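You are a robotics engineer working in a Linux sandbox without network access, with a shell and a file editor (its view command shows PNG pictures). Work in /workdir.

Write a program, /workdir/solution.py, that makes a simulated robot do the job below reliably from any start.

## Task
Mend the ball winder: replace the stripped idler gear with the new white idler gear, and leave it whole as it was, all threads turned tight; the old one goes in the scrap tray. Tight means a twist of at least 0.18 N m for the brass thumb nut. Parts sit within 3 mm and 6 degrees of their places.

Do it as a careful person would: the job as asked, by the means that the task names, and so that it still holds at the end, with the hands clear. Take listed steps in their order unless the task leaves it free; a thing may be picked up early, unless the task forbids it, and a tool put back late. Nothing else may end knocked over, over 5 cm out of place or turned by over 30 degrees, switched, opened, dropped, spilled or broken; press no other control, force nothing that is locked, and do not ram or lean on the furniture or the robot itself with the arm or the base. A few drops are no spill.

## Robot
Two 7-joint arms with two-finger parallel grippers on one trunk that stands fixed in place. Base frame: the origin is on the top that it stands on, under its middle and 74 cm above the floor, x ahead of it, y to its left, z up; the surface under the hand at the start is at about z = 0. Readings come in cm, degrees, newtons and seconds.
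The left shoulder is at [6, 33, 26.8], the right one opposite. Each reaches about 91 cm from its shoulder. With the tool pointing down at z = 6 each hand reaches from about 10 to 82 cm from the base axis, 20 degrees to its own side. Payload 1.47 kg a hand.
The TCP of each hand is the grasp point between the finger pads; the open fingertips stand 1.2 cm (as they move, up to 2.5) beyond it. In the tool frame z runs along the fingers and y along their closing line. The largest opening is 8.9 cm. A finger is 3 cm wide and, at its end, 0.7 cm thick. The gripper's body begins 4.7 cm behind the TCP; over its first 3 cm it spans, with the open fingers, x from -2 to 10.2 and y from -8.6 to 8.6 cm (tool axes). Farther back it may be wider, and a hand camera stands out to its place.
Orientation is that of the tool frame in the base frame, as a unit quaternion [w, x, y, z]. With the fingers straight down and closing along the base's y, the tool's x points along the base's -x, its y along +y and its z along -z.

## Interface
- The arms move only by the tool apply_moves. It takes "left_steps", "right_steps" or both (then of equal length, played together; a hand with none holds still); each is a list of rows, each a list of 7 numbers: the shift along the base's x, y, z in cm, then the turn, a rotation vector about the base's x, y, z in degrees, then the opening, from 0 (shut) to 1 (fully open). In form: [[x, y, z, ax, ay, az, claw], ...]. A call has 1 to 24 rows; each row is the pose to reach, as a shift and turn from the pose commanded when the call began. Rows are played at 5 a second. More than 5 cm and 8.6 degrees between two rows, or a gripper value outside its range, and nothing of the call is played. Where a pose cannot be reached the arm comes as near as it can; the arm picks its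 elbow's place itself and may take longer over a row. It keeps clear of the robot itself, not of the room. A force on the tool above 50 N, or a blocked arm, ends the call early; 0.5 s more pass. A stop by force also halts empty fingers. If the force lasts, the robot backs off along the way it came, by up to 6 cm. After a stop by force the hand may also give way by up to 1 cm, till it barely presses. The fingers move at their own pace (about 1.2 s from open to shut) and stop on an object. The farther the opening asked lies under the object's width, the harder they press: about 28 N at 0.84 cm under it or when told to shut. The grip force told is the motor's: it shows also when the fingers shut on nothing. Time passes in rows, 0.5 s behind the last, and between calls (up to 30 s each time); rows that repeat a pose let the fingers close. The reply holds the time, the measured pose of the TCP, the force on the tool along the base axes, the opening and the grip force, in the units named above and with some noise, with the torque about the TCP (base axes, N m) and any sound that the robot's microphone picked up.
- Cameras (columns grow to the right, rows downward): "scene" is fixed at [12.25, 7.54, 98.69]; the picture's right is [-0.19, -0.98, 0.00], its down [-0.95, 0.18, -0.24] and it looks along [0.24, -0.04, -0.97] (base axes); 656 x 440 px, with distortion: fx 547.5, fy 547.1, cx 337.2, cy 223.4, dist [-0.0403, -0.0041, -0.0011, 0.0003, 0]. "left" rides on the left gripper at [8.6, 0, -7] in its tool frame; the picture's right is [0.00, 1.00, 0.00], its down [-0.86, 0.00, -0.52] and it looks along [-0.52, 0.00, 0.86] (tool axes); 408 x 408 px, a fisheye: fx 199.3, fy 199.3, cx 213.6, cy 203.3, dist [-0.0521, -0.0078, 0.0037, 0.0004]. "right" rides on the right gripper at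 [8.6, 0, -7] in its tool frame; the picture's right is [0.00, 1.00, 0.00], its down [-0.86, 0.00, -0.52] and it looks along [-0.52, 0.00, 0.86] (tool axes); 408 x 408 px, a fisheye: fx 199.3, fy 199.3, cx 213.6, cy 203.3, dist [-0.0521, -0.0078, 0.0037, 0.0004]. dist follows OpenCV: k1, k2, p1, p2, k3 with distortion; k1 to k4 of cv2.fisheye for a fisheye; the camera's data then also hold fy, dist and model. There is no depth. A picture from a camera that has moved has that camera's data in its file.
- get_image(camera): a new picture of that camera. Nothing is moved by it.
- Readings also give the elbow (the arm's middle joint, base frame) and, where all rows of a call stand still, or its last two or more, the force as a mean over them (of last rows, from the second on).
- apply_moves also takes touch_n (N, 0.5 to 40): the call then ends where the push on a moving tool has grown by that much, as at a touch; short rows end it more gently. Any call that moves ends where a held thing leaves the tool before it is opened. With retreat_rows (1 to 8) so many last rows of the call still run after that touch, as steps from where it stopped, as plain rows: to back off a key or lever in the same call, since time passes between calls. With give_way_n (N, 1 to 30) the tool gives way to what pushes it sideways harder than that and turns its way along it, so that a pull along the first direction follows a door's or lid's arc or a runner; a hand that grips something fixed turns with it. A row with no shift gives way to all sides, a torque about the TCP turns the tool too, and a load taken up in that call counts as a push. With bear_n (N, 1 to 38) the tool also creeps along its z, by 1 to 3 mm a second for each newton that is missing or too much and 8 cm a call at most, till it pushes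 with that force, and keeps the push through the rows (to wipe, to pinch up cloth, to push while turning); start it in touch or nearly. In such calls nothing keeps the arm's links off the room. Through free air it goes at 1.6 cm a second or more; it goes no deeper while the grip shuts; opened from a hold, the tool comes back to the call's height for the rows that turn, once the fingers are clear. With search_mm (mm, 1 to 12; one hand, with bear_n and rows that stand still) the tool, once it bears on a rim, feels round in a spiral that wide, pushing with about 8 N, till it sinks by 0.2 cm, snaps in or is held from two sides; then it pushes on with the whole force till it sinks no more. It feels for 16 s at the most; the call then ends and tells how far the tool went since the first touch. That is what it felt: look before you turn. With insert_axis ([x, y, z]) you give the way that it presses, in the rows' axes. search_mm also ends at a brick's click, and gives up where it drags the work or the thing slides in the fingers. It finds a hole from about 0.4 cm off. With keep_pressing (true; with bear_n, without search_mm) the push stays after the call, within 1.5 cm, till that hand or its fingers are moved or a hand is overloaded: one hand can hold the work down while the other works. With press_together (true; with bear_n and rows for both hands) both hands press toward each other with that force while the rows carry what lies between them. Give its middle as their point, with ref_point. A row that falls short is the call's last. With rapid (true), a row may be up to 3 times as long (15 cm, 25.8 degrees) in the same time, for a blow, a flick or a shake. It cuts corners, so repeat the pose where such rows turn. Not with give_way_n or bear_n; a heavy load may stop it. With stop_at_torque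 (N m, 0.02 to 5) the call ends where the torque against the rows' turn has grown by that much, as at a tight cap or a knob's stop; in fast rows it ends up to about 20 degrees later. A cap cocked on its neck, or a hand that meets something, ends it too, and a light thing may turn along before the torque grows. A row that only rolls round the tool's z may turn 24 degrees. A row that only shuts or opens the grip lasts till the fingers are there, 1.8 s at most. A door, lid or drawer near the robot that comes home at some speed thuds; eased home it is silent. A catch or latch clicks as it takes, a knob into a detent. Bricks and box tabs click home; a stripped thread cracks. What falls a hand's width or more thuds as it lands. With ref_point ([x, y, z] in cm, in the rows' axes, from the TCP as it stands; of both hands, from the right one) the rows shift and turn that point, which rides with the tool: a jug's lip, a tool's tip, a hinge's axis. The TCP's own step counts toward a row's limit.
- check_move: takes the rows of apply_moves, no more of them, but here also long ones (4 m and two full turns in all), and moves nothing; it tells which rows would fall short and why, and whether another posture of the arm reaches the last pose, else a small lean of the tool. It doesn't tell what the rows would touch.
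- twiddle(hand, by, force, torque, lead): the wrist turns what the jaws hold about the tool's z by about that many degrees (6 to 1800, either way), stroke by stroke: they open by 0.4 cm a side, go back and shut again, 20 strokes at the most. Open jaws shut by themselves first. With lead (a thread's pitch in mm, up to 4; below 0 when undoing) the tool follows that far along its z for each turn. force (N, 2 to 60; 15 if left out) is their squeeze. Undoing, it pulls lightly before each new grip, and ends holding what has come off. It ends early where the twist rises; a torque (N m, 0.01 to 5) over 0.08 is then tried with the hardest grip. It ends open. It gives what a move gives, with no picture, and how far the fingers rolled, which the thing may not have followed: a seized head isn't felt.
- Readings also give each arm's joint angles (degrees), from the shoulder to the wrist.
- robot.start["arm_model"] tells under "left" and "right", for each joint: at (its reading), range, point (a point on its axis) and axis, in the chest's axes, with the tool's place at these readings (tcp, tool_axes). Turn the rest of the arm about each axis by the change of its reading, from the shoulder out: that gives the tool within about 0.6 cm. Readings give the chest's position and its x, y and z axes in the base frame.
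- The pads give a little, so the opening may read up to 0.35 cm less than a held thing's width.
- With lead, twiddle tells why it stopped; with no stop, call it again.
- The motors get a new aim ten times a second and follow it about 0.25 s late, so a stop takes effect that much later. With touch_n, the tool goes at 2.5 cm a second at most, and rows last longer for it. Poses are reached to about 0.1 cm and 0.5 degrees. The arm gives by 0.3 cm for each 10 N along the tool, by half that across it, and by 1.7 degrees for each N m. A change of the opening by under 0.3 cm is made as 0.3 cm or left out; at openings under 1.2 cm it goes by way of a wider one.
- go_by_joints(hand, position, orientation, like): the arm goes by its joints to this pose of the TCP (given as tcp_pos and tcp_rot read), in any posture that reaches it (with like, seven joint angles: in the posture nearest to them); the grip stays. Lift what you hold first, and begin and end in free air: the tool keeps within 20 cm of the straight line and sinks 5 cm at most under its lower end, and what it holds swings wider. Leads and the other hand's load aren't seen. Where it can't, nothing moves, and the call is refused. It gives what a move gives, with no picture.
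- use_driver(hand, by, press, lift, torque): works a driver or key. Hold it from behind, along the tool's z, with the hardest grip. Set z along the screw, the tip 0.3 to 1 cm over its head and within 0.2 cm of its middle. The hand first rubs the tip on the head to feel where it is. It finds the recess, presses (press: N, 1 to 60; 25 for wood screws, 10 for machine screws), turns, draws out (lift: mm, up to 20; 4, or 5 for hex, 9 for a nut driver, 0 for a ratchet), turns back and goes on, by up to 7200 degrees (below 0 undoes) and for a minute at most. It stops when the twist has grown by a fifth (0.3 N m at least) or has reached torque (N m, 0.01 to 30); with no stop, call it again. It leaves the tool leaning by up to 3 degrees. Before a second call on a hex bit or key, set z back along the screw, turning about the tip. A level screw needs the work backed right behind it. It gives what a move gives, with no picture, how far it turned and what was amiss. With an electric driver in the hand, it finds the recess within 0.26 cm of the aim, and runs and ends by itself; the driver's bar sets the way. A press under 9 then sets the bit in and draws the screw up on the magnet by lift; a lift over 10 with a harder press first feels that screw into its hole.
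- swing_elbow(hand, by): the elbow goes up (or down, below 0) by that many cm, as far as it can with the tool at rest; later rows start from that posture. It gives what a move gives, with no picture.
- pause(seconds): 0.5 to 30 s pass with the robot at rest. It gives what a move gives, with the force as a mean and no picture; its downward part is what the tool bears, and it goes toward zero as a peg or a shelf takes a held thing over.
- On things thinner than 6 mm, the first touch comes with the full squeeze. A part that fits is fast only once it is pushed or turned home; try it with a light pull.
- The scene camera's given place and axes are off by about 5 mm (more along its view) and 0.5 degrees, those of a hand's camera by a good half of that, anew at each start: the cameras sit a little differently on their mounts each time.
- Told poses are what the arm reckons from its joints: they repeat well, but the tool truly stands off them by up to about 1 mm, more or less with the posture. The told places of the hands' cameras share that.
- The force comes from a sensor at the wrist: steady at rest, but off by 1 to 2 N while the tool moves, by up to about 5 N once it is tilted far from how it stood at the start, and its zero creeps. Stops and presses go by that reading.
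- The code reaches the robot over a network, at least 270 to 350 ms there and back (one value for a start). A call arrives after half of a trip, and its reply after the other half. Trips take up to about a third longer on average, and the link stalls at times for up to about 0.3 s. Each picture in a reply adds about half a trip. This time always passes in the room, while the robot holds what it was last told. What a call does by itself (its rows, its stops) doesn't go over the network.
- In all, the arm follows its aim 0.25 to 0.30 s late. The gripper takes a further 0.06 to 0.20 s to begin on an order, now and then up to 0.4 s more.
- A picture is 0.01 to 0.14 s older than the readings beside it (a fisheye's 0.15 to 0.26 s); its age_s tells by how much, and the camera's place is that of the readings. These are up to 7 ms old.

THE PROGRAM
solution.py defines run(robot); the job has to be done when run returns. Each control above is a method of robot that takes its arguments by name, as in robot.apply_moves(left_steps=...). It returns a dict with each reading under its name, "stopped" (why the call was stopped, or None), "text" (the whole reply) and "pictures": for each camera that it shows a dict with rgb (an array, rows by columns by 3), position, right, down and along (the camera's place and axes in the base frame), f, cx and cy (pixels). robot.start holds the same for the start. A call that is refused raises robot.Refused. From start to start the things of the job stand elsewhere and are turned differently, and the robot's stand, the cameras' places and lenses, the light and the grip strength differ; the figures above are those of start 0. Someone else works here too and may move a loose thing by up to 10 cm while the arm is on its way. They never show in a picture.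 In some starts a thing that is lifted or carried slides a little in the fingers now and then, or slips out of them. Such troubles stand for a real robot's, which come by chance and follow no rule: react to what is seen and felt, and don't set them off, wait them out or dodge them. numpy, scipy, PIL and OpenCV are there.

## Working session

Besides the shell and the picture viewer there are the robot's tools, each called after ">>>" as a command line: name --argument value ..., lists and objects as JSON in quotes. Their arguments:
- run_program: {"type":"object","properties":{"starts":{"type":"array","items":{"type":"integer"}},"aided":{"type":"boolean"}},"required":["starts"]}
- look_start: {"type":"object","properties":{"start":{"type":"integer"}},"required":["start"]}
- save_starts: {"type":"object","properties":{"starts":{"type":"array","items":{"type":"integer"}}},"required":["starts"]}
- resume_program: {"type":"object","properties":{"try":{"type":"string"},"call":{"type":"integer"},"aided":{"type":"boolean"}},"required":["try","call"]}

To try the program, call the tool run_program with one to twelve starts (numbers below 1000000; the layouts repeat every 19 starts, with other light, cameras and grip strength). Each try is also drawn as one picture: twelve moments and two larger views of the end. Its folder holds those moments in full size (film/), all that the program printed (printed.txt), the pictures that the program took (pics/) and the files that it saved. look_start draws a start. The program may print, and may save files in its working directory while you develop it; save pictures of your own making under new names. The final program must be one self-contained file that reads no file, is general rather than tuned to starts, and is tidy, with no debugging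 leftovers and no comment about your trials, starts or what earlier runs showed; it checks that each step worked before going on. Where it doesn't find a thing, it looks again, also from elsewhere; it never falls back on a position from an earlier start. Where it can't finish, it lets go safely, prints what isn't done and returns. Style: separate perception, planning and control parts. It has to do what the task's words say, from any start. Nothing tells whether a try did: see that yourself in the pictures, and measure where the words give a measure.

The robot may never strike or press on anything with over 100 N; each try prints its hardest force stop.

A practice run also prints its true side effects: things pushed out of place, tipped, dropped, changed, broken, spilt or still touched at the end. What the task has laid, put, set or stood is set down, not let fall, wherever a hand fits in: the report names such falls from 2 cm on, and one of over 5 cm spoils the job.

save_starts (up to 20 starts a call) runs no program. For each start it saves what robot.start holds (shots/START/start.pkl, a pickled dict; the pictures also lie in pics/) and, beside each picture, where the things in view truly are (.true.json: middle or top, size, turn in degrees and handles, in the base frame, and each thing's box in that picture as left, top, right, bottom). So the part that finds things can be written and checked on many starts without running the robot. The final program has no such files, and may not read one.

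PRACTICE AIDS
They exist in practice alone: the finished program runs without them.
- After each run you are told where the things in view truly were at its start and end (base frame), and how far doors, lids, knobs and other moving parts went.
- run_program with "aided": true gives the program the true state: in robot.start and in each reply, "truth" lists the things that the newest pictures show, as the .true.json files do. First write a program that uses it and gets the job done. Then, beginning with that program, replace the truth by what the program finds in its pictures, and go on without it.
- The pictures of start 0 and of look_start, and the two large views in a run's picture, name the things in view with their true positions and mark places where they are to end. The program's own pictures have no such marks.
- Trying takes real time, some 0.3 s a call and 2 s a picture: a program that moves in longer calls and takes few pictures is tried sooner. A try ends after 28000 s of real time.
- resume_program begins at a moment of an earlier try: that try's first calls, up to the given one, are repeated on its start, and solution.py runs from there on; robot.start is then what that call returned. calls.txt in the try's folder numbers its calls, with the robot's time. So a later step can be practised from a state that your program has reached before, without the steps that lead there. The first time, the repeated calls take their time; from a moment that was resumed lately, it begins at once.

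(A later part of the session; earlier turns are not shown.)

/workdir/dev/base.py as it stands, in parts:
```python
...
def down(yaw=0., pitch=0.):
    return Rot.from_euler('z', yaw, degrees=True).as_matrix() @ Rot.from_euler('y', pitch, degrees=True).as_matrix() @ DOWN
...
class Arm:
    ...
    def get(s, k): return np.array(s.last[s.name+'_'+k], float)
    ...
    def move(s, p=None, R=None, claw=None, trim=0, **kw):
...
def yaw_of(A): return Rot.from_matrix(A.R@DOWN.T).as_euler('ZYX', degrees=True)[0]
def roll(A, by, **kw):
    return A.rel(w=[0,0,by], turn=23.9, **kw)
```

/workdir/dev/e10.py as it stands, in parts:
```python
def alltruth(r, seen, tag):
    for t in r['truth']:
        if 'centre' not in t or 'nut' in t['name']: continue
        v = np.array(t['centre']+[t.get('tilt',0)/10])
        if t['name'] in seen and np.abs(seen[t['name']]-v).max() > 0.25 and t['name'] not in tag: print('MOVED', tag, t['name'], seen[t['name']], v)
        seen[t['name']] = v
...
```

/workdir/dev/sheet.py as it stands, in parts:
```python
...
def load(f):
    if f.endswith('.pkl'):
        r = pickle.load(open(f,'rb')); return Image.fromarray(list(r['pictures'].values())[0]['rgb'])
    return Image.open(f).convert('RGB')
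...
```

>>> run_program --starts '[1,3,9,12,17,18]' --aided true

```text
start 1: the program crashed; ended at 5 s after 2 calls; force stops 0; side effects: none; picture: runs/012_start1/film.png
truly, at the start (base frame, cm): drive gear middle [35.5, -23.8, 4.2], turned -90.0 degrees; cone pinion middle [35.5, -32.2, 4.2], turned -90.0 degrees; white idler gear middle [39.5, -48.2, 2.0], turned 156.0 degrees; gear cover middle [35.5, -28.0, 4.6], turned -90.0 degrees; brass thumb nut middle [35.5, -17.8, 6.2], turned -90.0 degrees; brass thumb nut middle [35.5, -38.2, 6.2], turned -90.0 degrees; winder crank middle [34.1, -23.8, 8.1], turned -90.0 degrees; winding cone middle [35.5, -32.2, 10.1], turned -90.0 degrees; stripped idler gear middle [35.5, -29.0, 3.7], turned -90.0 degrees; scrap tray top [44.5, -58.0, 1.3], turned -90.0 degrees; scrap tray middle [44.5, -58.0, 1.9], turned -90.0 degrees; ball winder base middle [35.5, -28.0, 4.0], turned -90.0 degrees; brown project board middle [38.5, -28.0, 0.5], turned -90.0 degrees; winder leaflet middle [67.5, -28.0, 13.3], turned -90.0 degrees
truly, at the end (base frame, cm): drive gear middle [35.5, -23.8, 4.2], turned -90.0 degrees; cone pinion middle [35.5, -32.2, 4.2], turned -90.0 degrees; white idler gear middle [39.5, -48.2, 2.0], turned 156.0 degrees; gear cover middle [35.5, -28.0, 4.6], turned -90.0 degrees; brass thumb nut middle [35.5, -17.8, 6.2], turned -90.0 degrees; brass thumb nut middle [35.5, -38.2, 6.2], turned -90.0 degrees; winder crank middle [34.1, -23.8, 8.1], turned -90.0 degrees; winding cone middle [35.5, -32.2, 10.1], turned -90.0 degrees; stripped idler gear middle [35.5, -29.0, 3.7], turned -90.0 degrees; scrap tray top [44.5, -58.0, 1.3], turned -90.0 degrees; ball winder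 base middle [35.5, -28.0, 4.0], turned -90.0 degrees; brown project board middle [38.5, -28.0, 0.5], turned -90.0 degrees; winder leaflet middle [67.5, -28.0, 13.3], turned -90.0 degrees; yellow jumper middle [36.2, 33.6, 2.8], its own corners (two of the hem, then the upper outer ends) [[45.9, 32.3, 1.0], [27.7, 24.6, 0.8], [31.6, 32.0, 0.8], [35.7, 39.0, 0.9]], the middle of its top edge [37.7, 26.8, 0.6], 20% lying open; canvas basket middle [36.0, 33.4, 3.5], turned -90.0 degrees; scrap tray middle [44.5, -58.0, 1.9], turned -90.0 degrees
[short] t=5.0 p=[ 35.53 -30.86  25.47] ypr=[-75.3  -0.1  -0.2] F=[-0.1  0.  -0.2] T=[ 0.01 -0.02  0.  ] op=8.89 gf=0.0 right hand out of reach, approached as far as the arm can: r
[-127.2 -115.8   27.6  131.9   62.9  152.1  175.3]
Traceback (most recent call last):
  File "solution.py", line 97, in run
    A.move(c+[0,0,24], down(-90));
    ~~~~~~^^^^^^^^^^^^^^^^^^^^^^^
  File "solution.py", line 52, in move
    s.rel(p-s.p, w, **kw)
    ~~~~~^^^^^^^^^^^^^^^^
  File "solution.py", line 43, in rel
    s.show('short'); print(s.get('joint angles')); raise Short()
                                                   ^^^^^^^^^^^^^
<run_path>.Short

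start 3: the program crashed; ended at 5 s after 2 calls; force stops 0; side effects: none; picture: runs/012_start3/film.png
truly, at the start (base frame, cm): drive gear middle [35.5, -18.8, 4.2], turned -90.0 degrees; cone pinion middle [35.5, -27.2, 4.2], turned -90.0 degrees; white idler gear middle [45.3, -29.1, 2.0], turned 121.0 degrees; gear cover middle [35.5, -23.0, 4.6], turned -90.0 degrees; brass thumb nut middle [35.5, -12.8, 6.2], turned -90.0 degrees; brass thumb nut middle [35.5, -33.2, 6.2], turned -90.0 degrees; winder crank middle [34.1, -18.8, 8.1], turned -90.0 degrees; winding cone middle [35.5, -27.2, 10.1], turned -90.0 degrees; stripped idler gear middle [35.5, -24.0, 3.7], turned -90.0 degrees; scrap tray top [40.8, -46.0, 1.3], turned 176.0 degrees; scrap tray middle [40.8, -46.0, 1.9], turned 176.0 degrees; ball winder base middle [35.5, -23.0, 4.0], turned -90.0 degrees; brown project board middle [38.5, -23.0, 0.5], turned -90.0 degrees; winder leaflet middle [68.4, -25.4, 13.3], turned -90.0 degrees
truly, at the end (base frame, cm): drive gear middle [35.5, -18.8, 4.2], turned -90.0 degrees; cone pinion middle [35.5, -27.2, 4.2], turned -90.0 degrees; white idler gear middle [45.3, -29.1, 2.0], turned 121.0 degrees; gear cover middle [35.5, -23.0, 4.6], turned -90.0 degrees; brass thumb nut middle [35.5, -12.8, 6.2], turned -90.0 degrees; brass thumb nut middle [35.5, -33.2, 6.2], turned -90.0 degrees; winder crank middle [34.1, -18.8, 8.1], turned -90.0 degrees; winding cone middle [35.5, -27.2, 10.1], turned -90.0 degrees; stripped idler gear middle [35.5, -24.0, 3.7], turned -90.0 degrees; scrap tray top [40.8, -46.0, 1.3], turned 176.0 degrees; ball winder base middle [35.5, -23.0, 4.0], turned -90.0 degrees; brown project board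 middle [38.5, -23.0, 0.5], turned -90.0 degrees; scrap tray middle [40.8, -46.0, 1.9], turned 176.0 degrees; yellow jumper middle [36.2, 38.6, 2.8], its own corners (two of the hem, then the upper outer ends) [[45.9, 37.3, 1.0], [27.7, 29.6, 0.8], [31.6, 37.0, 0.8], [35.7, 44.0, 0.9]], the middle of its top edge [37.7, 31.8, 0.6], 20% lying open; winder leaflet middle [68.4, -25.4, 13.3], turned -90.0 degrees; canvas basket middle [36.0, 38.4, 3.5], turned -90.0 degrees
[short] t=5.3 p=[ 35.8  -27.24  25.74] ypr=[-68.2   0.2   0. ] F=[-0.1 -0.1  0.2] T=[ 0.02 -0.03  0.  ] op=8.88 gf=0.0 right hand out of reach, approached as far as the arm can: r
[-122.7 -115.8   26.5  130.5   64.5  153.7  175.3]
Traceback (most recent call last):
  File "solution.py", line 97, in run
    A.move(c+[0,0,24], down(-90));
    ~~~~~~^^^^^^^^^^^^^^^^^^^^^^^
  File "solution.py", line 52, in move
    s.rel(p-s.p, w, **kw)
    ~~~~~^^^^^^^^^^^^^^^^
  File "solution.py", line 43, in rel
    s.show('short'); print(s.get('joint angles')); raise Short()
                                                   ^^^^^^^^^^^^^
<run_path>.Short

start 9: the program crashed; ended at 5 s after 2 calls; force stops 0; side effects: none; picture: runs/012_start9/film.png
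truly, at the start (base frame, cm): drive gear middle [30.5, -28.8, 4.2], turned -90.0 degrees; cone pinion middle [30.5, -37.2, 4.2], turned -90.0 degrees; white idler gear middle [34.7, -49.5, 2.0], turned -71.0 degrees; gear cover middle [30.5, -33.0, 4.6], turned -90.0 degrees; brass thumb nut middle [30.5, -22.8, 6.2], turned -90.0 degrees; brass thumb nut middle [30.5, -43.2, 6.2], turned -90.0 degrees; winder crank middle [29.1, -28.8, 8.1], turned -90.0 degrees; winding cone middle [30.5, -37.2, 10.1], turned -90.0 degrees; stripped idler gear middle [30.5, -34.0, 3.7], turned -90.0 degrees; scrap tray top [32.4, -61.2, 1.3], turned -18.0 degrees; scrap tray middle [32.4, -61.2, 1.9], turned -18.0 degrees; ball winder base middle [30.5, -33.0, 4.0], turned -90.0 degrees; brown project board middle [33.5, -33.0, 0.5], turned -90.0 degrees; winder leaflet middle [62.5, -33.0, 13.3], turned -90.0 degrees; yellow jumper middle [31.2, 28.6, 2.8], its own corners (two of the hem, then the upper outer ends) [[40.9, 27.3, 1.0], [22.7, 19.6, 0.8], [26.6, 27.0, 0.8], [30.7, 34.1, 0.9]], the middle of its top edge [32.7, 21.8, 0.6], 20% lying open; canvas basket middle [31.0, 28.4, 3.5], turned -90.0 degrees
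truly, at the end (base frame, cm): drive gear middle [30.5, -28.8, 4.2], turned -90.0 degrees; cone pinion middle [30.5, -37.2, 4.2], turned -90.0 degrees; white idler gear middle [34.7, -49.5, 2.0], turned -71.0 degrees; gear cover middle [30.5, -33.0, 4.6], turned -90.0 degrees; brass thumb nut middle [30.5, -22.8, 6.2], turned -90.0 degrees; brass thumb nut middle [30.5, -43.2, 6.2], turned -90.0 degrees; winder crank middle [29.1, -28.8, 8.1], turned -90.0 degrees; winding cone middle [30.5, -37.2, 10.1], turned -90.0 degrees; stripped idler gear middle [30.5, -34.0, 3.7], turned -90.0 degrees; scrap tray top [32.4, -61.2, 1.3], turned -18.0 degrees; ball winder base middle [30.5, -33.0, 4.0], turned -90.0 degrees; brown project board middle [33.5, -33.0, 0.5], turned -90.0 degrees; winder leaflet middle [62.5, -33.0, 13.3], turned -90.0 degrees; scrap tray middle [32.4, -61.2, 1.9], turned -18.0 degrees; yellow jumper middle [31.2, 28.6, 2.8], its own corners (two of the hem, then the upper outer ends) [[40.9, 27.3, 1.0], [22.7, 19.6, 0.8], [26.6, 27.0, 0.8], [30.7, 34.1, 0.9]], the middle of its top edge [32.7, 21.8, 0.6], 20% lying open; canvas basket middle [31.0, 28.4, 3.5], turned -90.0 degrees
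[short] t=5.1 p=[ 30.81 -34.09  24.45] ypr=[-85.4   0.    0. ] F=[ 0.1 -0.3  0.1] T=[0.05 0.02 0.  ] op=8.88 gf=0.0 right hand out of reach, approached as far as the arm can: r
[-125.2 -115.9   30.   140.3   54.4  146.5  175.4]
Traceback (most recent call last):
  File "solution.py", line 97, in run
    A.move(c+[0,0,24], down(-90));
    ~~~~~~^^^^^^^^^^^^^^^^^^^^^^^
  File "solution.py", line 52, in move
    s.rel(p-s.p, w, **kw)
    ~~~~~^^^^^^^^^^^^^^^^
  File "solution.py", line 43, in rel
    s.show('short'); print(s.get('joint angles')); raise Short()
                                                   ^^^^^^^^^^^^^
<run_path>.Short

start 12: the program crashed; ended at 5 s after 2 calls; force stops 0; side effects: none; picture: runs/012_start12/film.png
truly, at the start (base frame, cm): drive gear middle [35.5, -23.8, 4.2], turned -90.0 degrees; cone pinion middle [35.5, -32.2, 4.2], turned -90.0 degrees; white idler gear middle [33.1, -45.5, 2.0], turned 71.0 degrees; gear cover middle [35.5, -28.0, 4.6], turned -90.0 degrees; brass thumb nut middle [35.5, -17.8, 6.2], turned -90.0 degrees; brass thumb nut middle [35.5, -38.2, 6.2], turned -90.0 degrees; winder crank middle [34.1, -23.8, 8.1], turned -90.0 degrees; winding cone middle [35.5, -32.2, 10.1], turned -90.0 degrees; stripped idler gear middle [35.5, -29.0, 3.7], turned -90.0 degrees; scrap tray top [44.5, -58.0, 1.3], turned -90.0 degrees; scrap tray middle [44.5, -58.0, 1.9], turned -90.0 degrees; ball winder base middle [35.5, -28.0, 4.0], turned -90.0 degrees; brown project board middle [38.5, -28.0, 0.5], turned -90.0 degrees; winder leaflet middle [68.1, -28.8, 13.3], turned -89.0 degrees
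truly, at the end (base frame, cm): drive gear middle [35.5, -23.8, 4.2], turned -90.0 degrees; cone pinion middle [35.5, -32.2, 4.2], turned -90.0 degrees; white idler gear middle [33.1, -45.5, 2.0], turned 71.0 degrees; gear cover middle [35.5, -28.0, 4.6], turned -90.0 degrees; brass thumb nut middle [35.5, -17.8, 6.2], turned -90.0 degrees; brass thumb nut middle [35.5, -38.2, 6.2], turned -90.0 degrees; winder crank middle [34.1, -23.8, 8.1], turned -90.0 degrees; winding cone middle [35.5, -32.2, 10.1], turned -90.0 degrees; stripped idler gear middle [35.5, -29.0, 3.7], turned -90.0 degrees; scrap tray top [44.5, -58.0, 1.3], turned -90.0 degrees; ball winder base middle [35.5, -28.0, 4.0], turned -90.0 degrees; brown project board middle [38.5, -28.0, 0.5], turned -90.0 degrees; winder leaflet middle [68.1, -28.8, 13.3], turned -89.0 degrees; yellow jumper middle [36.2, 33.6, 2.8], its own corners (two of the hem, then the upper outer ends) [[45.9, 32.3, 1.0], [27.7, 24.6, 0.8], [31.6, 32.0, 0.8], [35.7, 39.1, 0.9]], the middle of its top edge [37.7, 26.8, 0.6], 20% lying open; canvas basket middle [36.0, 33.4, 3.5], turned -90.0 degrees; scrap tray middle [44.5, -58.0, 1.9], turned -90.0 degrees
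[short] t=5.2 p=[ 36.72 -31.08  25.89] ypr=[-75.4  -0.2   0.1] F=[-0.2 -0.1  0.1] T=[ 0.02 -0.02  0.  ] op=8.87 gf=0.0 right hand out of reach, approached as far as the arm can: r
[-130.9 -115.9   25.9  129.8   65.4  154.1  175.6]
Traceback (most recent call last):
  File "solution.py", line 97, in run
    A.move(c+[0,0,24], down(-90));
    ~~~~~~^^^^^^^^^^^^^^^^^^^^^^^
  File "solution.py", line 52, in move
    s.rel(p-s.p, w, **kw)
    ~~~~~^^^^^^^^^^^^^^^^
  File "solution.py", line 43, in rel
    s.show('short'); print(s.get('joint angles')); raise Short()
                                                   ^^^^^^^^^^^^^
<run_path>.Short

start 17: the program ran to its end; ended at 91 s after 56 calls; force stops 0; side effects: none; picture: runs/012_start17/film.png
truly, at the start (base frame, cm): drive gear middle [35.5, 16.2, 4.2], turned -90.0 degrees; cone pinion middle [35.5, 7.8, 4.2], turned -90.0 degrees; white idler gear middle [43.7, -8.6, 2.0], turned -96.0 degrees; gear cover middle [35.5, 12.0, 4.6], turned -90.0 degrees; brass thumb nut middle [35.5, 22.2, 6.2], turned -90.0 degrees; brass thumb nut middle [35.5, 1.8, 6.2], turned -90.0 degrees; winder crank middle [34.1, 16.2, 8.1], turned -90.0 degrees; winding cone middle [35.5, 7.8, 10.1], turned -90.0 degrees; stripped idler gear middle [35.5, 11.0, 3.7], turned -90.0 degrees; scrap tray top [44.5, -18.0, 1.3], turned -90.0 degrees; scrap tray middle [44.5, -18.0, 1.9], turned -90.0 degrees; ball winder base middle [35.5, 12.0, 4.0], turned -90.0 degrees; brown project board middle [38.5, 12.0, 0.5], turned -90.0 degrees; winder leaflet middle [67.5, 12.0, 13.3], turned -90.0 degrees; yellow jumper middle [36.2, 73.6, 2.8], its own corners (two of the hem, then the upper outer ends) [[45.9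, 72.3, 1.0], [27.7, 64.6, 0.8], [31.6, 72.0, 0.8], [35.7, 79.0, 0.9]], the middle of its top edge [37.7, 66.8, 0.6], 20% lying open
truly, at the end (base frame, cm): drive gear middle [35.5, 16.2, 4.2], turned -90.0 degrees; cone pinion middle [35.5, 7.8, 4.2], turned -90.0 degrees; white idler gear middle [47.6, 20.0, 2.0], turned -96.0 degrees; gear cover middle [35.5, 12.0, 4.6], turned -90.0 degrees; brass thumb nut middle [35.5, 22.2, 6.2], turned -90.0 degrees; brass thumb nut middle [35.5, 1.8, 6.2], turned -90.0 degrees; winder crank middle [25.0, 25.0, 3.3], turned -90.0 degrees; winding cone middle [25.1, 9.9, 5.3], turned -90.0 degrees; stripped idler gear middle [35.5, 11.0, 3.7], turned -90.0 degrees; scrap tray top [44.5, -18.0, 1.3], turned -90.0 degrees; brown project board middle [38.5, 12.0, 0.5], turned -90.0 degrees; ball winder base middle [35.5, 12.0, 4.0], turned -90.0 degrees; winder leaflet middle [67.5, 12.0, 13.3], turned -90.0 degrees; yellow jumper middle [36.2, 73.6, 2.8], its own corners (two of the hem, then the upper outer ends) [[45.9, 72.3, 1.0], [27.7, 64.6, 0.8], [31.6, 72.0, 0.8], [35.7, 79.0, 0.9]], the middle of its top edge [37.7, 66.8, 0.6], 20% lying open; canvas basket middle [36.0, 73.4, 3.5], turned -90.0 degrees; scrap tray middle [44.5, -18.0, 1.9], turned -90.0 degrees
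[ 45.   15.2  12.8 105.4  -3.8  59.7 -30.7]
[ 53.   15.2   4.2 105.2  -1.3  59.6  57.7]
[ 60.6  15.   -4.4 105.4   1.6  59.4 145.8]
[ 42.  -12.1  -6.6 134.5  -1.5  57.2 -53.9]
winding cone 2 rel [ 0.04 -0.15 -2.94] tilt 0 op 3.48 heard: pop
winding cone 3 rel [ 0.07 -0.1  -2.86] tilt 0 op 3.48 
MOVED above winding cone [25.1  9.9  6.3  0. ] [25.1  9.9  5.3  0. ]
winder crank 2 rel [-1.53  0.05 -0.52] tilt 0 op 3.21 heard: pop
winder crank 3 rel [-1.47  0.11 -0.45] tilt 0 op 3.21 
MOVED above winder crank [25.  25.   4.3  0. ] [25.  25.   3.3  0. ]
white idler gear 2 rel [ 0.08  0.01 -1.67] tilt 0 op 3.43 
white idler gear 3 rel [-0.03 -0.03 -1.75] tilt 0 op 3.43 
MOVED end white idler gear [47.5 20.   2.8  0. ] [47.6 20.   2.   0. ]

start 18: the program ran to its end; ended at 94 s after 56 calls; force stops 0; side effects: none; picture: runs/012_start18/film.png
truly, at the start (base frame, cm): drive gear middle [30.5, 11.2, 4.2], turned -90.0 degrees; cone pinion middle [30.5, 2.8, 4.2], turned -90.0 degrees; white idler gear middle [39.3, 0.6, 2.0], turned 171.0 degrees; gear cover middle [30.5, 7.0, 4.6], turned -90.0 degrees; brass thumb nut middle [30.5, 17.2, 6.2], turned -90.0 degrees; brass thumb nut middle [30.5, -3.2, 6.2], turned -90.0 degrees; winder crank middle [29.1, 11.2, 8.1], turned -90.0 degrees; winding cone middle [30.5, 2.8, 10.1], turned -90.0 degrees; stripped idler gear middle [30.5, 6.0, 3.7], turned -90.0 degrees; scrap tray top [29.9, -19.4, 1.3], turned 165.0 degrees; ball winder base middle [30.5, 7.0, 4.0], turned -90.0 degrees; scrap tray middle [29.9, -19.4, 1.9], turned 165.0 degrees; brown project board middle [33.5, 7.0, 0.5], turned -90.0 degrees; winder leaflet middle [62.8, 8.1, 13.3], turned -90.0 degrees
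truly, at the end (base frame, cm): drive gear middle [30.5, 11.2, 4.2], turned -90.0 degrees; cone pinion middle [30.5, 2.8, 4.2], turned -90.0 degrees; white idler gear middle [42.4, 14.9, 2.0], turned 169.0 degrees; gear cover middle [30.5, 7.0, 4.6], turned -90.0 degrees; brass thumb nut middle [30.5, 17.2, 6.2], turned -90.0 degrees; brass thumb nut middle [30.5, -3.2, 6.2], turned -90.0 degrees; winder crank middle [20.2, 20.0, 3.3], turned -90.0 degrees; winding cone middle [20.0, 5.0, 5.3], turned -90.0 degrees; stripped idler gear middle [30.5, 6.0, 3.7], turned -90.0 degrees; scrap tray top [29.9, -19.4, 1.3], turned 165.0 degrees; brown project board middle [33.5, 7.0, 0.5], turned -90.0 degrees; ball winder base middle [30.5, 7.0, 4.0], turned -90.0 degrees; winder leaflet middle [62.8, 8.1, 13.3], turned -90.0 degrees; yellow jumper middle [31.2, 68.6, 2.8], its own corners (two of the hem, then the upper outer ends) [[40.9, 67.3, 1.0], [22.7, 59.6, 0.8], [26.6, 67.0, 0.8], [30.7, 74.0, 0.9]], the middle of its top edge [32.7, 61.8, 0.6], 20% lying open; canvas basket middle [31.0, 68.4, 3.5], turned -90.0 degrees; scrap tray middle [29.9, -19.4, 1.9], turned 165.0 degrees
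[ 40.1   2.5  18.6 121.5  -1.3  56.  -30.5]
[ 41.4   2.6  17.4 121.4  -1.3  55.9  59.4]
[ 42.6   2.5  16.1 121.7  -1.1  55.6 149.4]
[ 41.  -26.2  -7.2 146.6  -3.9  59.7 -53.4]
winding cone 2 rel [-0.08 -0.1  -3.01] tilt 0 op 3.48 heard: pop
winding cone 3 rel [ 0.01 -0.11 -3.02] tilt 0 op 3.48 
MOVED above winding cone [20.   4.9  6.3  0. ] [20.   5.   5.3  0. ]
winder crank 2 rel [-1.35 -0.07 -0.47] tilt 0 op 3.2 heard: pop
winder crank 3 rel [-1.31 -0.11 -0.59] tilt 0 op 3.2 
MOVED above winder crank [20.2 19.9  4.2  0. ] [20.2 20.   3.3  0. ]
white idler gear 2 rel [-0.08 -0.05 -1.82] tilt 1 op 3.4 
white idler gear 3 rel [-0.03 -0.02 -1.8 ] tilt 1 op 3.4 
MOVED end white idler gear [42.4 14.9  2.7  0.1] [42.4 14.9  2.   0. ]
```

```bash
cd /workdir; for d in runs/01[2-9]*; do echo $d; cat $d/printed.txt | cut -c1-200 | head -24; done
```

```text
runs/012_start1
[short] t=5.0 p=[ 35.53 -30.86  25.47] ypr=[-75.3  -0.1  -0.2] F=[-0.1  0.  -0.2] T=[ 0.01 -0.02  0.  ] op=8.89 gf=0.0 right hand out of reach, approached as far as the arm can: r
[-127.2 -115.8   27.6  131.9   62.9  152.1  175.3]
Traceback (most recent call last):
  File "solution.py", line 97, in run
    A.move(c+[0,0,24], down(-90));
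    ~~~~~~^^^^^^^^^^^^^^^^^^^^^^^
  File "solution.py", line 52, in move
    s.rel(p-s.p, w, **kw)
    ~~~~~^^^^^^^^^^^^^^^^
  File "solution.py", line 43, in rel
    s.show('short'); print(s.get('joint angles')); raise Short()
                                                   ^^^^^^^^^^^^^
<run_path>.Short
runs/012_start12
[short] t=5.2 p=[ 36.72 -31.08  25.89] ypr=[-75.4  -0.2   0.1] F=[-0.2 -0.1  0.1] T=[ 0.02 -0.02  0.  ] op=8.87 gf=0.0 right hand out of reach, approached as far as the arm can: r
[-130.9 -115.9   25.9  129.8   65.4  154.1  175.6]
Traceback (most recent call last):
  File "solution.py", line 97, in run
    A.move(c+[0,0,24], down(-90));
    ~~~~~~^^^^^^^^^^^^^^^^^^^^^^^
  File "solution.py", line 52, in move
    s.rel(p-s.p, w, **kw)
    ~~~~~^^^^^^^^^^^^^^^^
  File "solution.py", line 43, in rel
    s.show('short'); print(s.get('joint angles')); raise Short()
                                                   ^^^^^^^^^^^^^
<run_path>.Short
runs/012_start17
[ 45.   15.2  12.8 105.4  -3.8  59.7 -30.7]
[ 53.   15.2   4.2 105.2  -1.3  59.6  57.7]
[ 60.6  15.   -4.4 105.4   1.6  59.4 145.8]
[ 42.  -12.1  -6.6 134.5  -1.5  57.2 -53.9]
winding cone 2 rel [ 0.04 -0.15 -2.94] tilt 0 op 3.48 heard: pop
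winding cone 3 rel [ 0.07 -0.1  -2.86] tilt 0 op 3.48 
MOVED above winding cone [25.1  9.9  6.3  0. ] [25.1  9.9  5.3  0. ]
winder crank 2 rel [-1.53  0.05 -0.52] tilt 0 op 3.21 heard: pop
winder crank 3 rel [-1.47  0.11 -0.45] tilt 0 op 3.21 
MOVED above winder crank [25.  25.   4.3  0. ] [25.  25.   3.3  0. ]
white idler gear 2 rel [ 0.08  0.01 -1.67] tilt 0 op 3.43 
white idler gear 3 rel [-0.03 -0.03 -1.75] tilt 0 op 3.43 
MOVED end white idler gear [47.5 20.   2.8  0. ] [47.6 20.   2.   0. ]
runs/012_start18
[ 40.1   2.5  18.6 121.5  -1.3  56.  -30.5]
[ 41.4   2.6  17.4 121.4  -1.3  55.9  59.4]
[ 42.6   2.5  16.1 121.7  -1.1  55.6 149.4]
[ 41.  -26.2  -7.2 146.6  -3.9  59.7 -53.4]
winding cone 2 rel [-0.08 -0.1  -3.01] tilt 0 op 3.48 heard: pop
winding cone 3 rel [ 0.01 -0.11 -3.02] tilt 0 op 3.48 
MOVED above winding cone [20.   4.9  6.3  0. ] [20.   5.   5.3  0. ]
winder crank 2 rel [-1.35 -0.07 -0.47] tilt 0 op 3.2 heard: pop
winder crank 3 rel [-1.31 -0.11 -0.59] tilt 0 op 3.2 
MOVED above winder crank [20.2 19.9  4.2  0. ] [20.2 20.   3.3  0. ]
white idler gear 2 rel [-0.08 -0.05 -1.82] tilt 1 op 3.4 
white idler gear 3 rel [-0.03 -0.02 -1.8 ] tilt 1 op 3.4 
MOVED end white idler gear [42.4 14.9  2.7  0.1] [42.4 14.9  2.   0. ]
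runs/012_start3
[short] t=5.3 p=[ 35.8  -27.24  25.74] ypr=[-68.2   0.2   0. ] F=[-0.1 -0.1  0.2] T=[ 0.02 -0.03  0.  ] op=8.88 gf=0.0 right hand out of reach, approached as far as the arm can: r
[-122.7 -115.8   26.5  130.5   64.5  153.7  175.3]
Traceback (most recent call last):
  File "solution.py", line 97, in run
    A.move(c+[0,0,24], down(-90));
    ~~~~~~^^^^^^^^^^^^^^^^^^^^^^^
  File "solution.py", line 52, in move
    s.rel(p-s.p, w, **kw)
    ~~~~~^^^^^^^^^^^^^^^^
  File "solution.py", line 43, in rel
    s.show('short'); print(s.get('joint angles')); raise Short()
                                                   ^^^^^^^^^^^^^
<run_path>.Short
runs/012_start9
[short] t=5.1 p=[ 30.81 -34.09  24.45] ypr=[-85.4   0.    0. ] F=[ 0.1 -0.3  0.1] T=[0.05 0.02 0.  ] op=8.88 gf=0.0 right hand out of reach, approached as far as the arm can: r
[-125.2 -115.9   30.   140.3   54.4  146.5  175.4]
Traceback (most recent call last):
  File "solution.py", line 97, in run
    A.move(c+[0,0,24], down(-90));
    ~~~~~~^^^^^^^^^^^^^^^^^^^^^^^
  File "solution.py", line 52, in move
    s.rel(p-s.p, w, **kw)
    ~~~~~^^^^^^^^^^^^^^^^
  File "solution.py", line 43, in rel
    s.show('short'); print(s.get('joint angles')); raise Short()
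                                                   ^^^^^^^^^^^^^
<run_path>.Short
```

```bash
cd /workdir; python3 -c "
import pickle
for s in range(19):
    st=pickle.load(open(f'shots/{s}/start.pkl','rb'))
    print(s,st['right_tcp_pos'][:2],st['right_joint angles'],st['right_tcp_rot'],'|',st['left_joint angles'])
"
```

```text
0 [37.56, -10.93] [48.0, -18.4, -10.9, 116.5, -3.5, 81.6, -141.8] [0.0, 0.0, 1.0, 0.0] | [35.9, -26.7, -16.4, 126.4, -7.4, 79.3, -157.5]
1 [35.68, -45.09] [-55.2, -34.7, 24.0, 128.3, 13.5, 84.2, 143.4] [0.001, 0.0, 1.0, 0.0] | [43.3, 1.9, 4.0, 96.9, -0.1, 81.2, -132.5]
2 [44.81, -11.52] [36.5, -6.6, -7.1, 115.9, -0.9, 70.6, -150.4] [0.0, -0.001, 1.0, 0.0] | [65.4, -42.3, -37.0, 126.4, -24.0, 89.7, -143.6]
3 [36.99, -40.32] [-49.4, -36.4, 26.7, 131.7, 15.6, 82.0, 150.4] [0.0, 0.0, 1.0, 0.0] | [40.6, 14.4, 3.2, 91.2, -0.9, 74.5, -136.1]
4 [37.93, -51.6] [-58.5, -23.4, 23.3, 124.4, 9.2, 77.5, 141.0] [-0.001, -0.001, 1.0, 0.0] | [44.0, 3.6, 4.8, 96.1, -0.3, 80.4, -131.2]
5 [39.04, -2.82] [38.0, -6.2, 4.1, 106.6, 0.5, 79.7, -138.0] [-0.001, -0.001, 1.0, 0.0] | [67.6, -37.7, -44.0, 125.4, -25.3, 84.3, -147.0]
6 [38.32, -7.95] [44.3, -13.5, -5.9, 121.7, -1.5, 71.6, -141.0] [0.001, -0.001, 1.0, 0.0] | [78.6, -55.0, -43.4, 129.9, -34.4, 95.2, -133.4]
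7 [46.18, -2.91] [28.2, 4.5, 9.0, 100.7, -0.7, 74.8, -142.6] [0.0, 0.0, 1.0, 0.0] | [43.5, -39.5, -30.0, 130.0, -18.6, 85.8, -159.0]
8 [38.26, -8.31] [46.1, -14.2, -7.5, 114.1, -1.9, 80.1, -140.9] [0.0, 0.0, 1.0, 0.0] | [55.4, -24.6, -41.1, 128.0, -16.7, 71.8, -157.6]
9 [37.54, -51.95] [-57.9, -23.8, 21.9, 124.2, 8.9, 78.0, 140.5] [0.002, -0.001, 1.0, -0.001] | [30.2, 10.3, 11.4, 96.3, -2.1, 73.7, -138.0]
10 [41.31, -47.55] [-63.4, -22.7, 32.5, 114.0, 12.0, 85.6, 146.1] [0.0, 0.0, 1.0, 0.0] | [31.5, 12.9, 12.3, 84.2, -2.8, 83.2, -136.2]
11 [38.27, -8.36] [45.2, -14.4, -6.9, 117.4, -1.8, 76.9, -141.1] [0.0, 0.0, 1.0, 0.0] | [62.7, -38.1, -25.3, 126.6, -15.4, 88.6, -137.4]
12 [42.9, -46.71] [-72.1, -23.1, 41.1, 112.1, 15.0, 85.8, 145.5] [0.001, -0.001, 1.0, 0.0] | [45.2, 6.5, 5.5, 92.8, -0.7, 80.8, -129.2]
13 [37.68, -45.22] [-59.9, -32.6, 30.5, 131.0, 16.2, 78.3, 142.9] [0.0, -0.002, 1.0, 0.0] | [31.1, 10.9, 11.1, 87.4, -2.1, 81.9, -137.7]
14 [36.26, -39.22] [-52.7, -39.3, 28.3, 128.4, 17.5, 87.5, 149.0] [0.0, -0.001, 1.0, 0.0] | [31.4, 11.4, 11.0, 84.0, -1.9, 84.7, -137.5]
15 [38.8, -52.84] [-60.6, -20.7, 25.0, 123.9, 8.9, 75.2, 140.7] [0.0, 0.0, 1.0, 0.0] | [48.4, 5.3, 1.3, 96.8, -0.2, 77.9, -130.2]
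16 [45.89, -6.15] [28.0, 1.3, 6.0, 111.4, -0.2, 67.3, -145.9] [0.0, 0.0, 1.0, 0.0] | [74.4, -41.9, -44.8, 130.8, -28.4, 82.8, -138.2]
17 [38.5, -7.17] [37.0, -12.1, 1.4, 120.9, 0.3, 71.2, -141.7] [0.0, 0.0, 1.0, -0.001] | [-81.5, -22.9, 62.1, 115.5, 20.7, 76.4, 153.6]
18 [38.67, -6.58] [37.4, -11.6, 1.4, 113.4, 0.3, 78.1, -141.2] [0.001, 0.0, 1.0, 0.001] | [82.8, -48.2, -43.3, 120.2, -30.9, 97.7, -133.8]
```

```bash
cd /workdir; cat >> dev/base.py <<'EOF'
def go(A, p, yaw, **kw):
    sh = np.array([6, -33. if A.name == 'right' else 33.]); sg = -1 if A.name == 'right' else 1
    b = lambda q: math.degrees(math.atan2(*(np.array(q[:2])-sh)[::-1]))
    d = (yaw - yaw_of(A) + 180) % 360 - 180
    j = A.get('joint angles')[6]
    d = min((d-360, d, d+360), key=lambda v: abs(j + sg*(v - (b(p)-b(A.p)))))
    if abs(d) > 30: roll(A, d)
    return A.move(p, down(yaw), **kw)
EOF
sed -i 's/A.move(c+\[0,0,24\], down(-90)); /go(A, c+[0,0,24], -90)/; s/^def alltruth(r, seen, tag):/def alltruth(r, seen, tag):\n    if "heard" in r["text"]: print(r["text"])/; s/print(.MOVED., tag/print("MOVED", tag/' dev/e10.py
sed -i 's/np.abs(seen\[t\[.name.\]\]-v).max() > 0.25/np.abs(seen[t["name"]]-v)[[0,1,3]].max() > 0.25/; s/; print(A.get(.joint angles.))//' dev/e10.py
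cat dev/base.py dev/e10.py > solution.py
```

```text
(no output)
```

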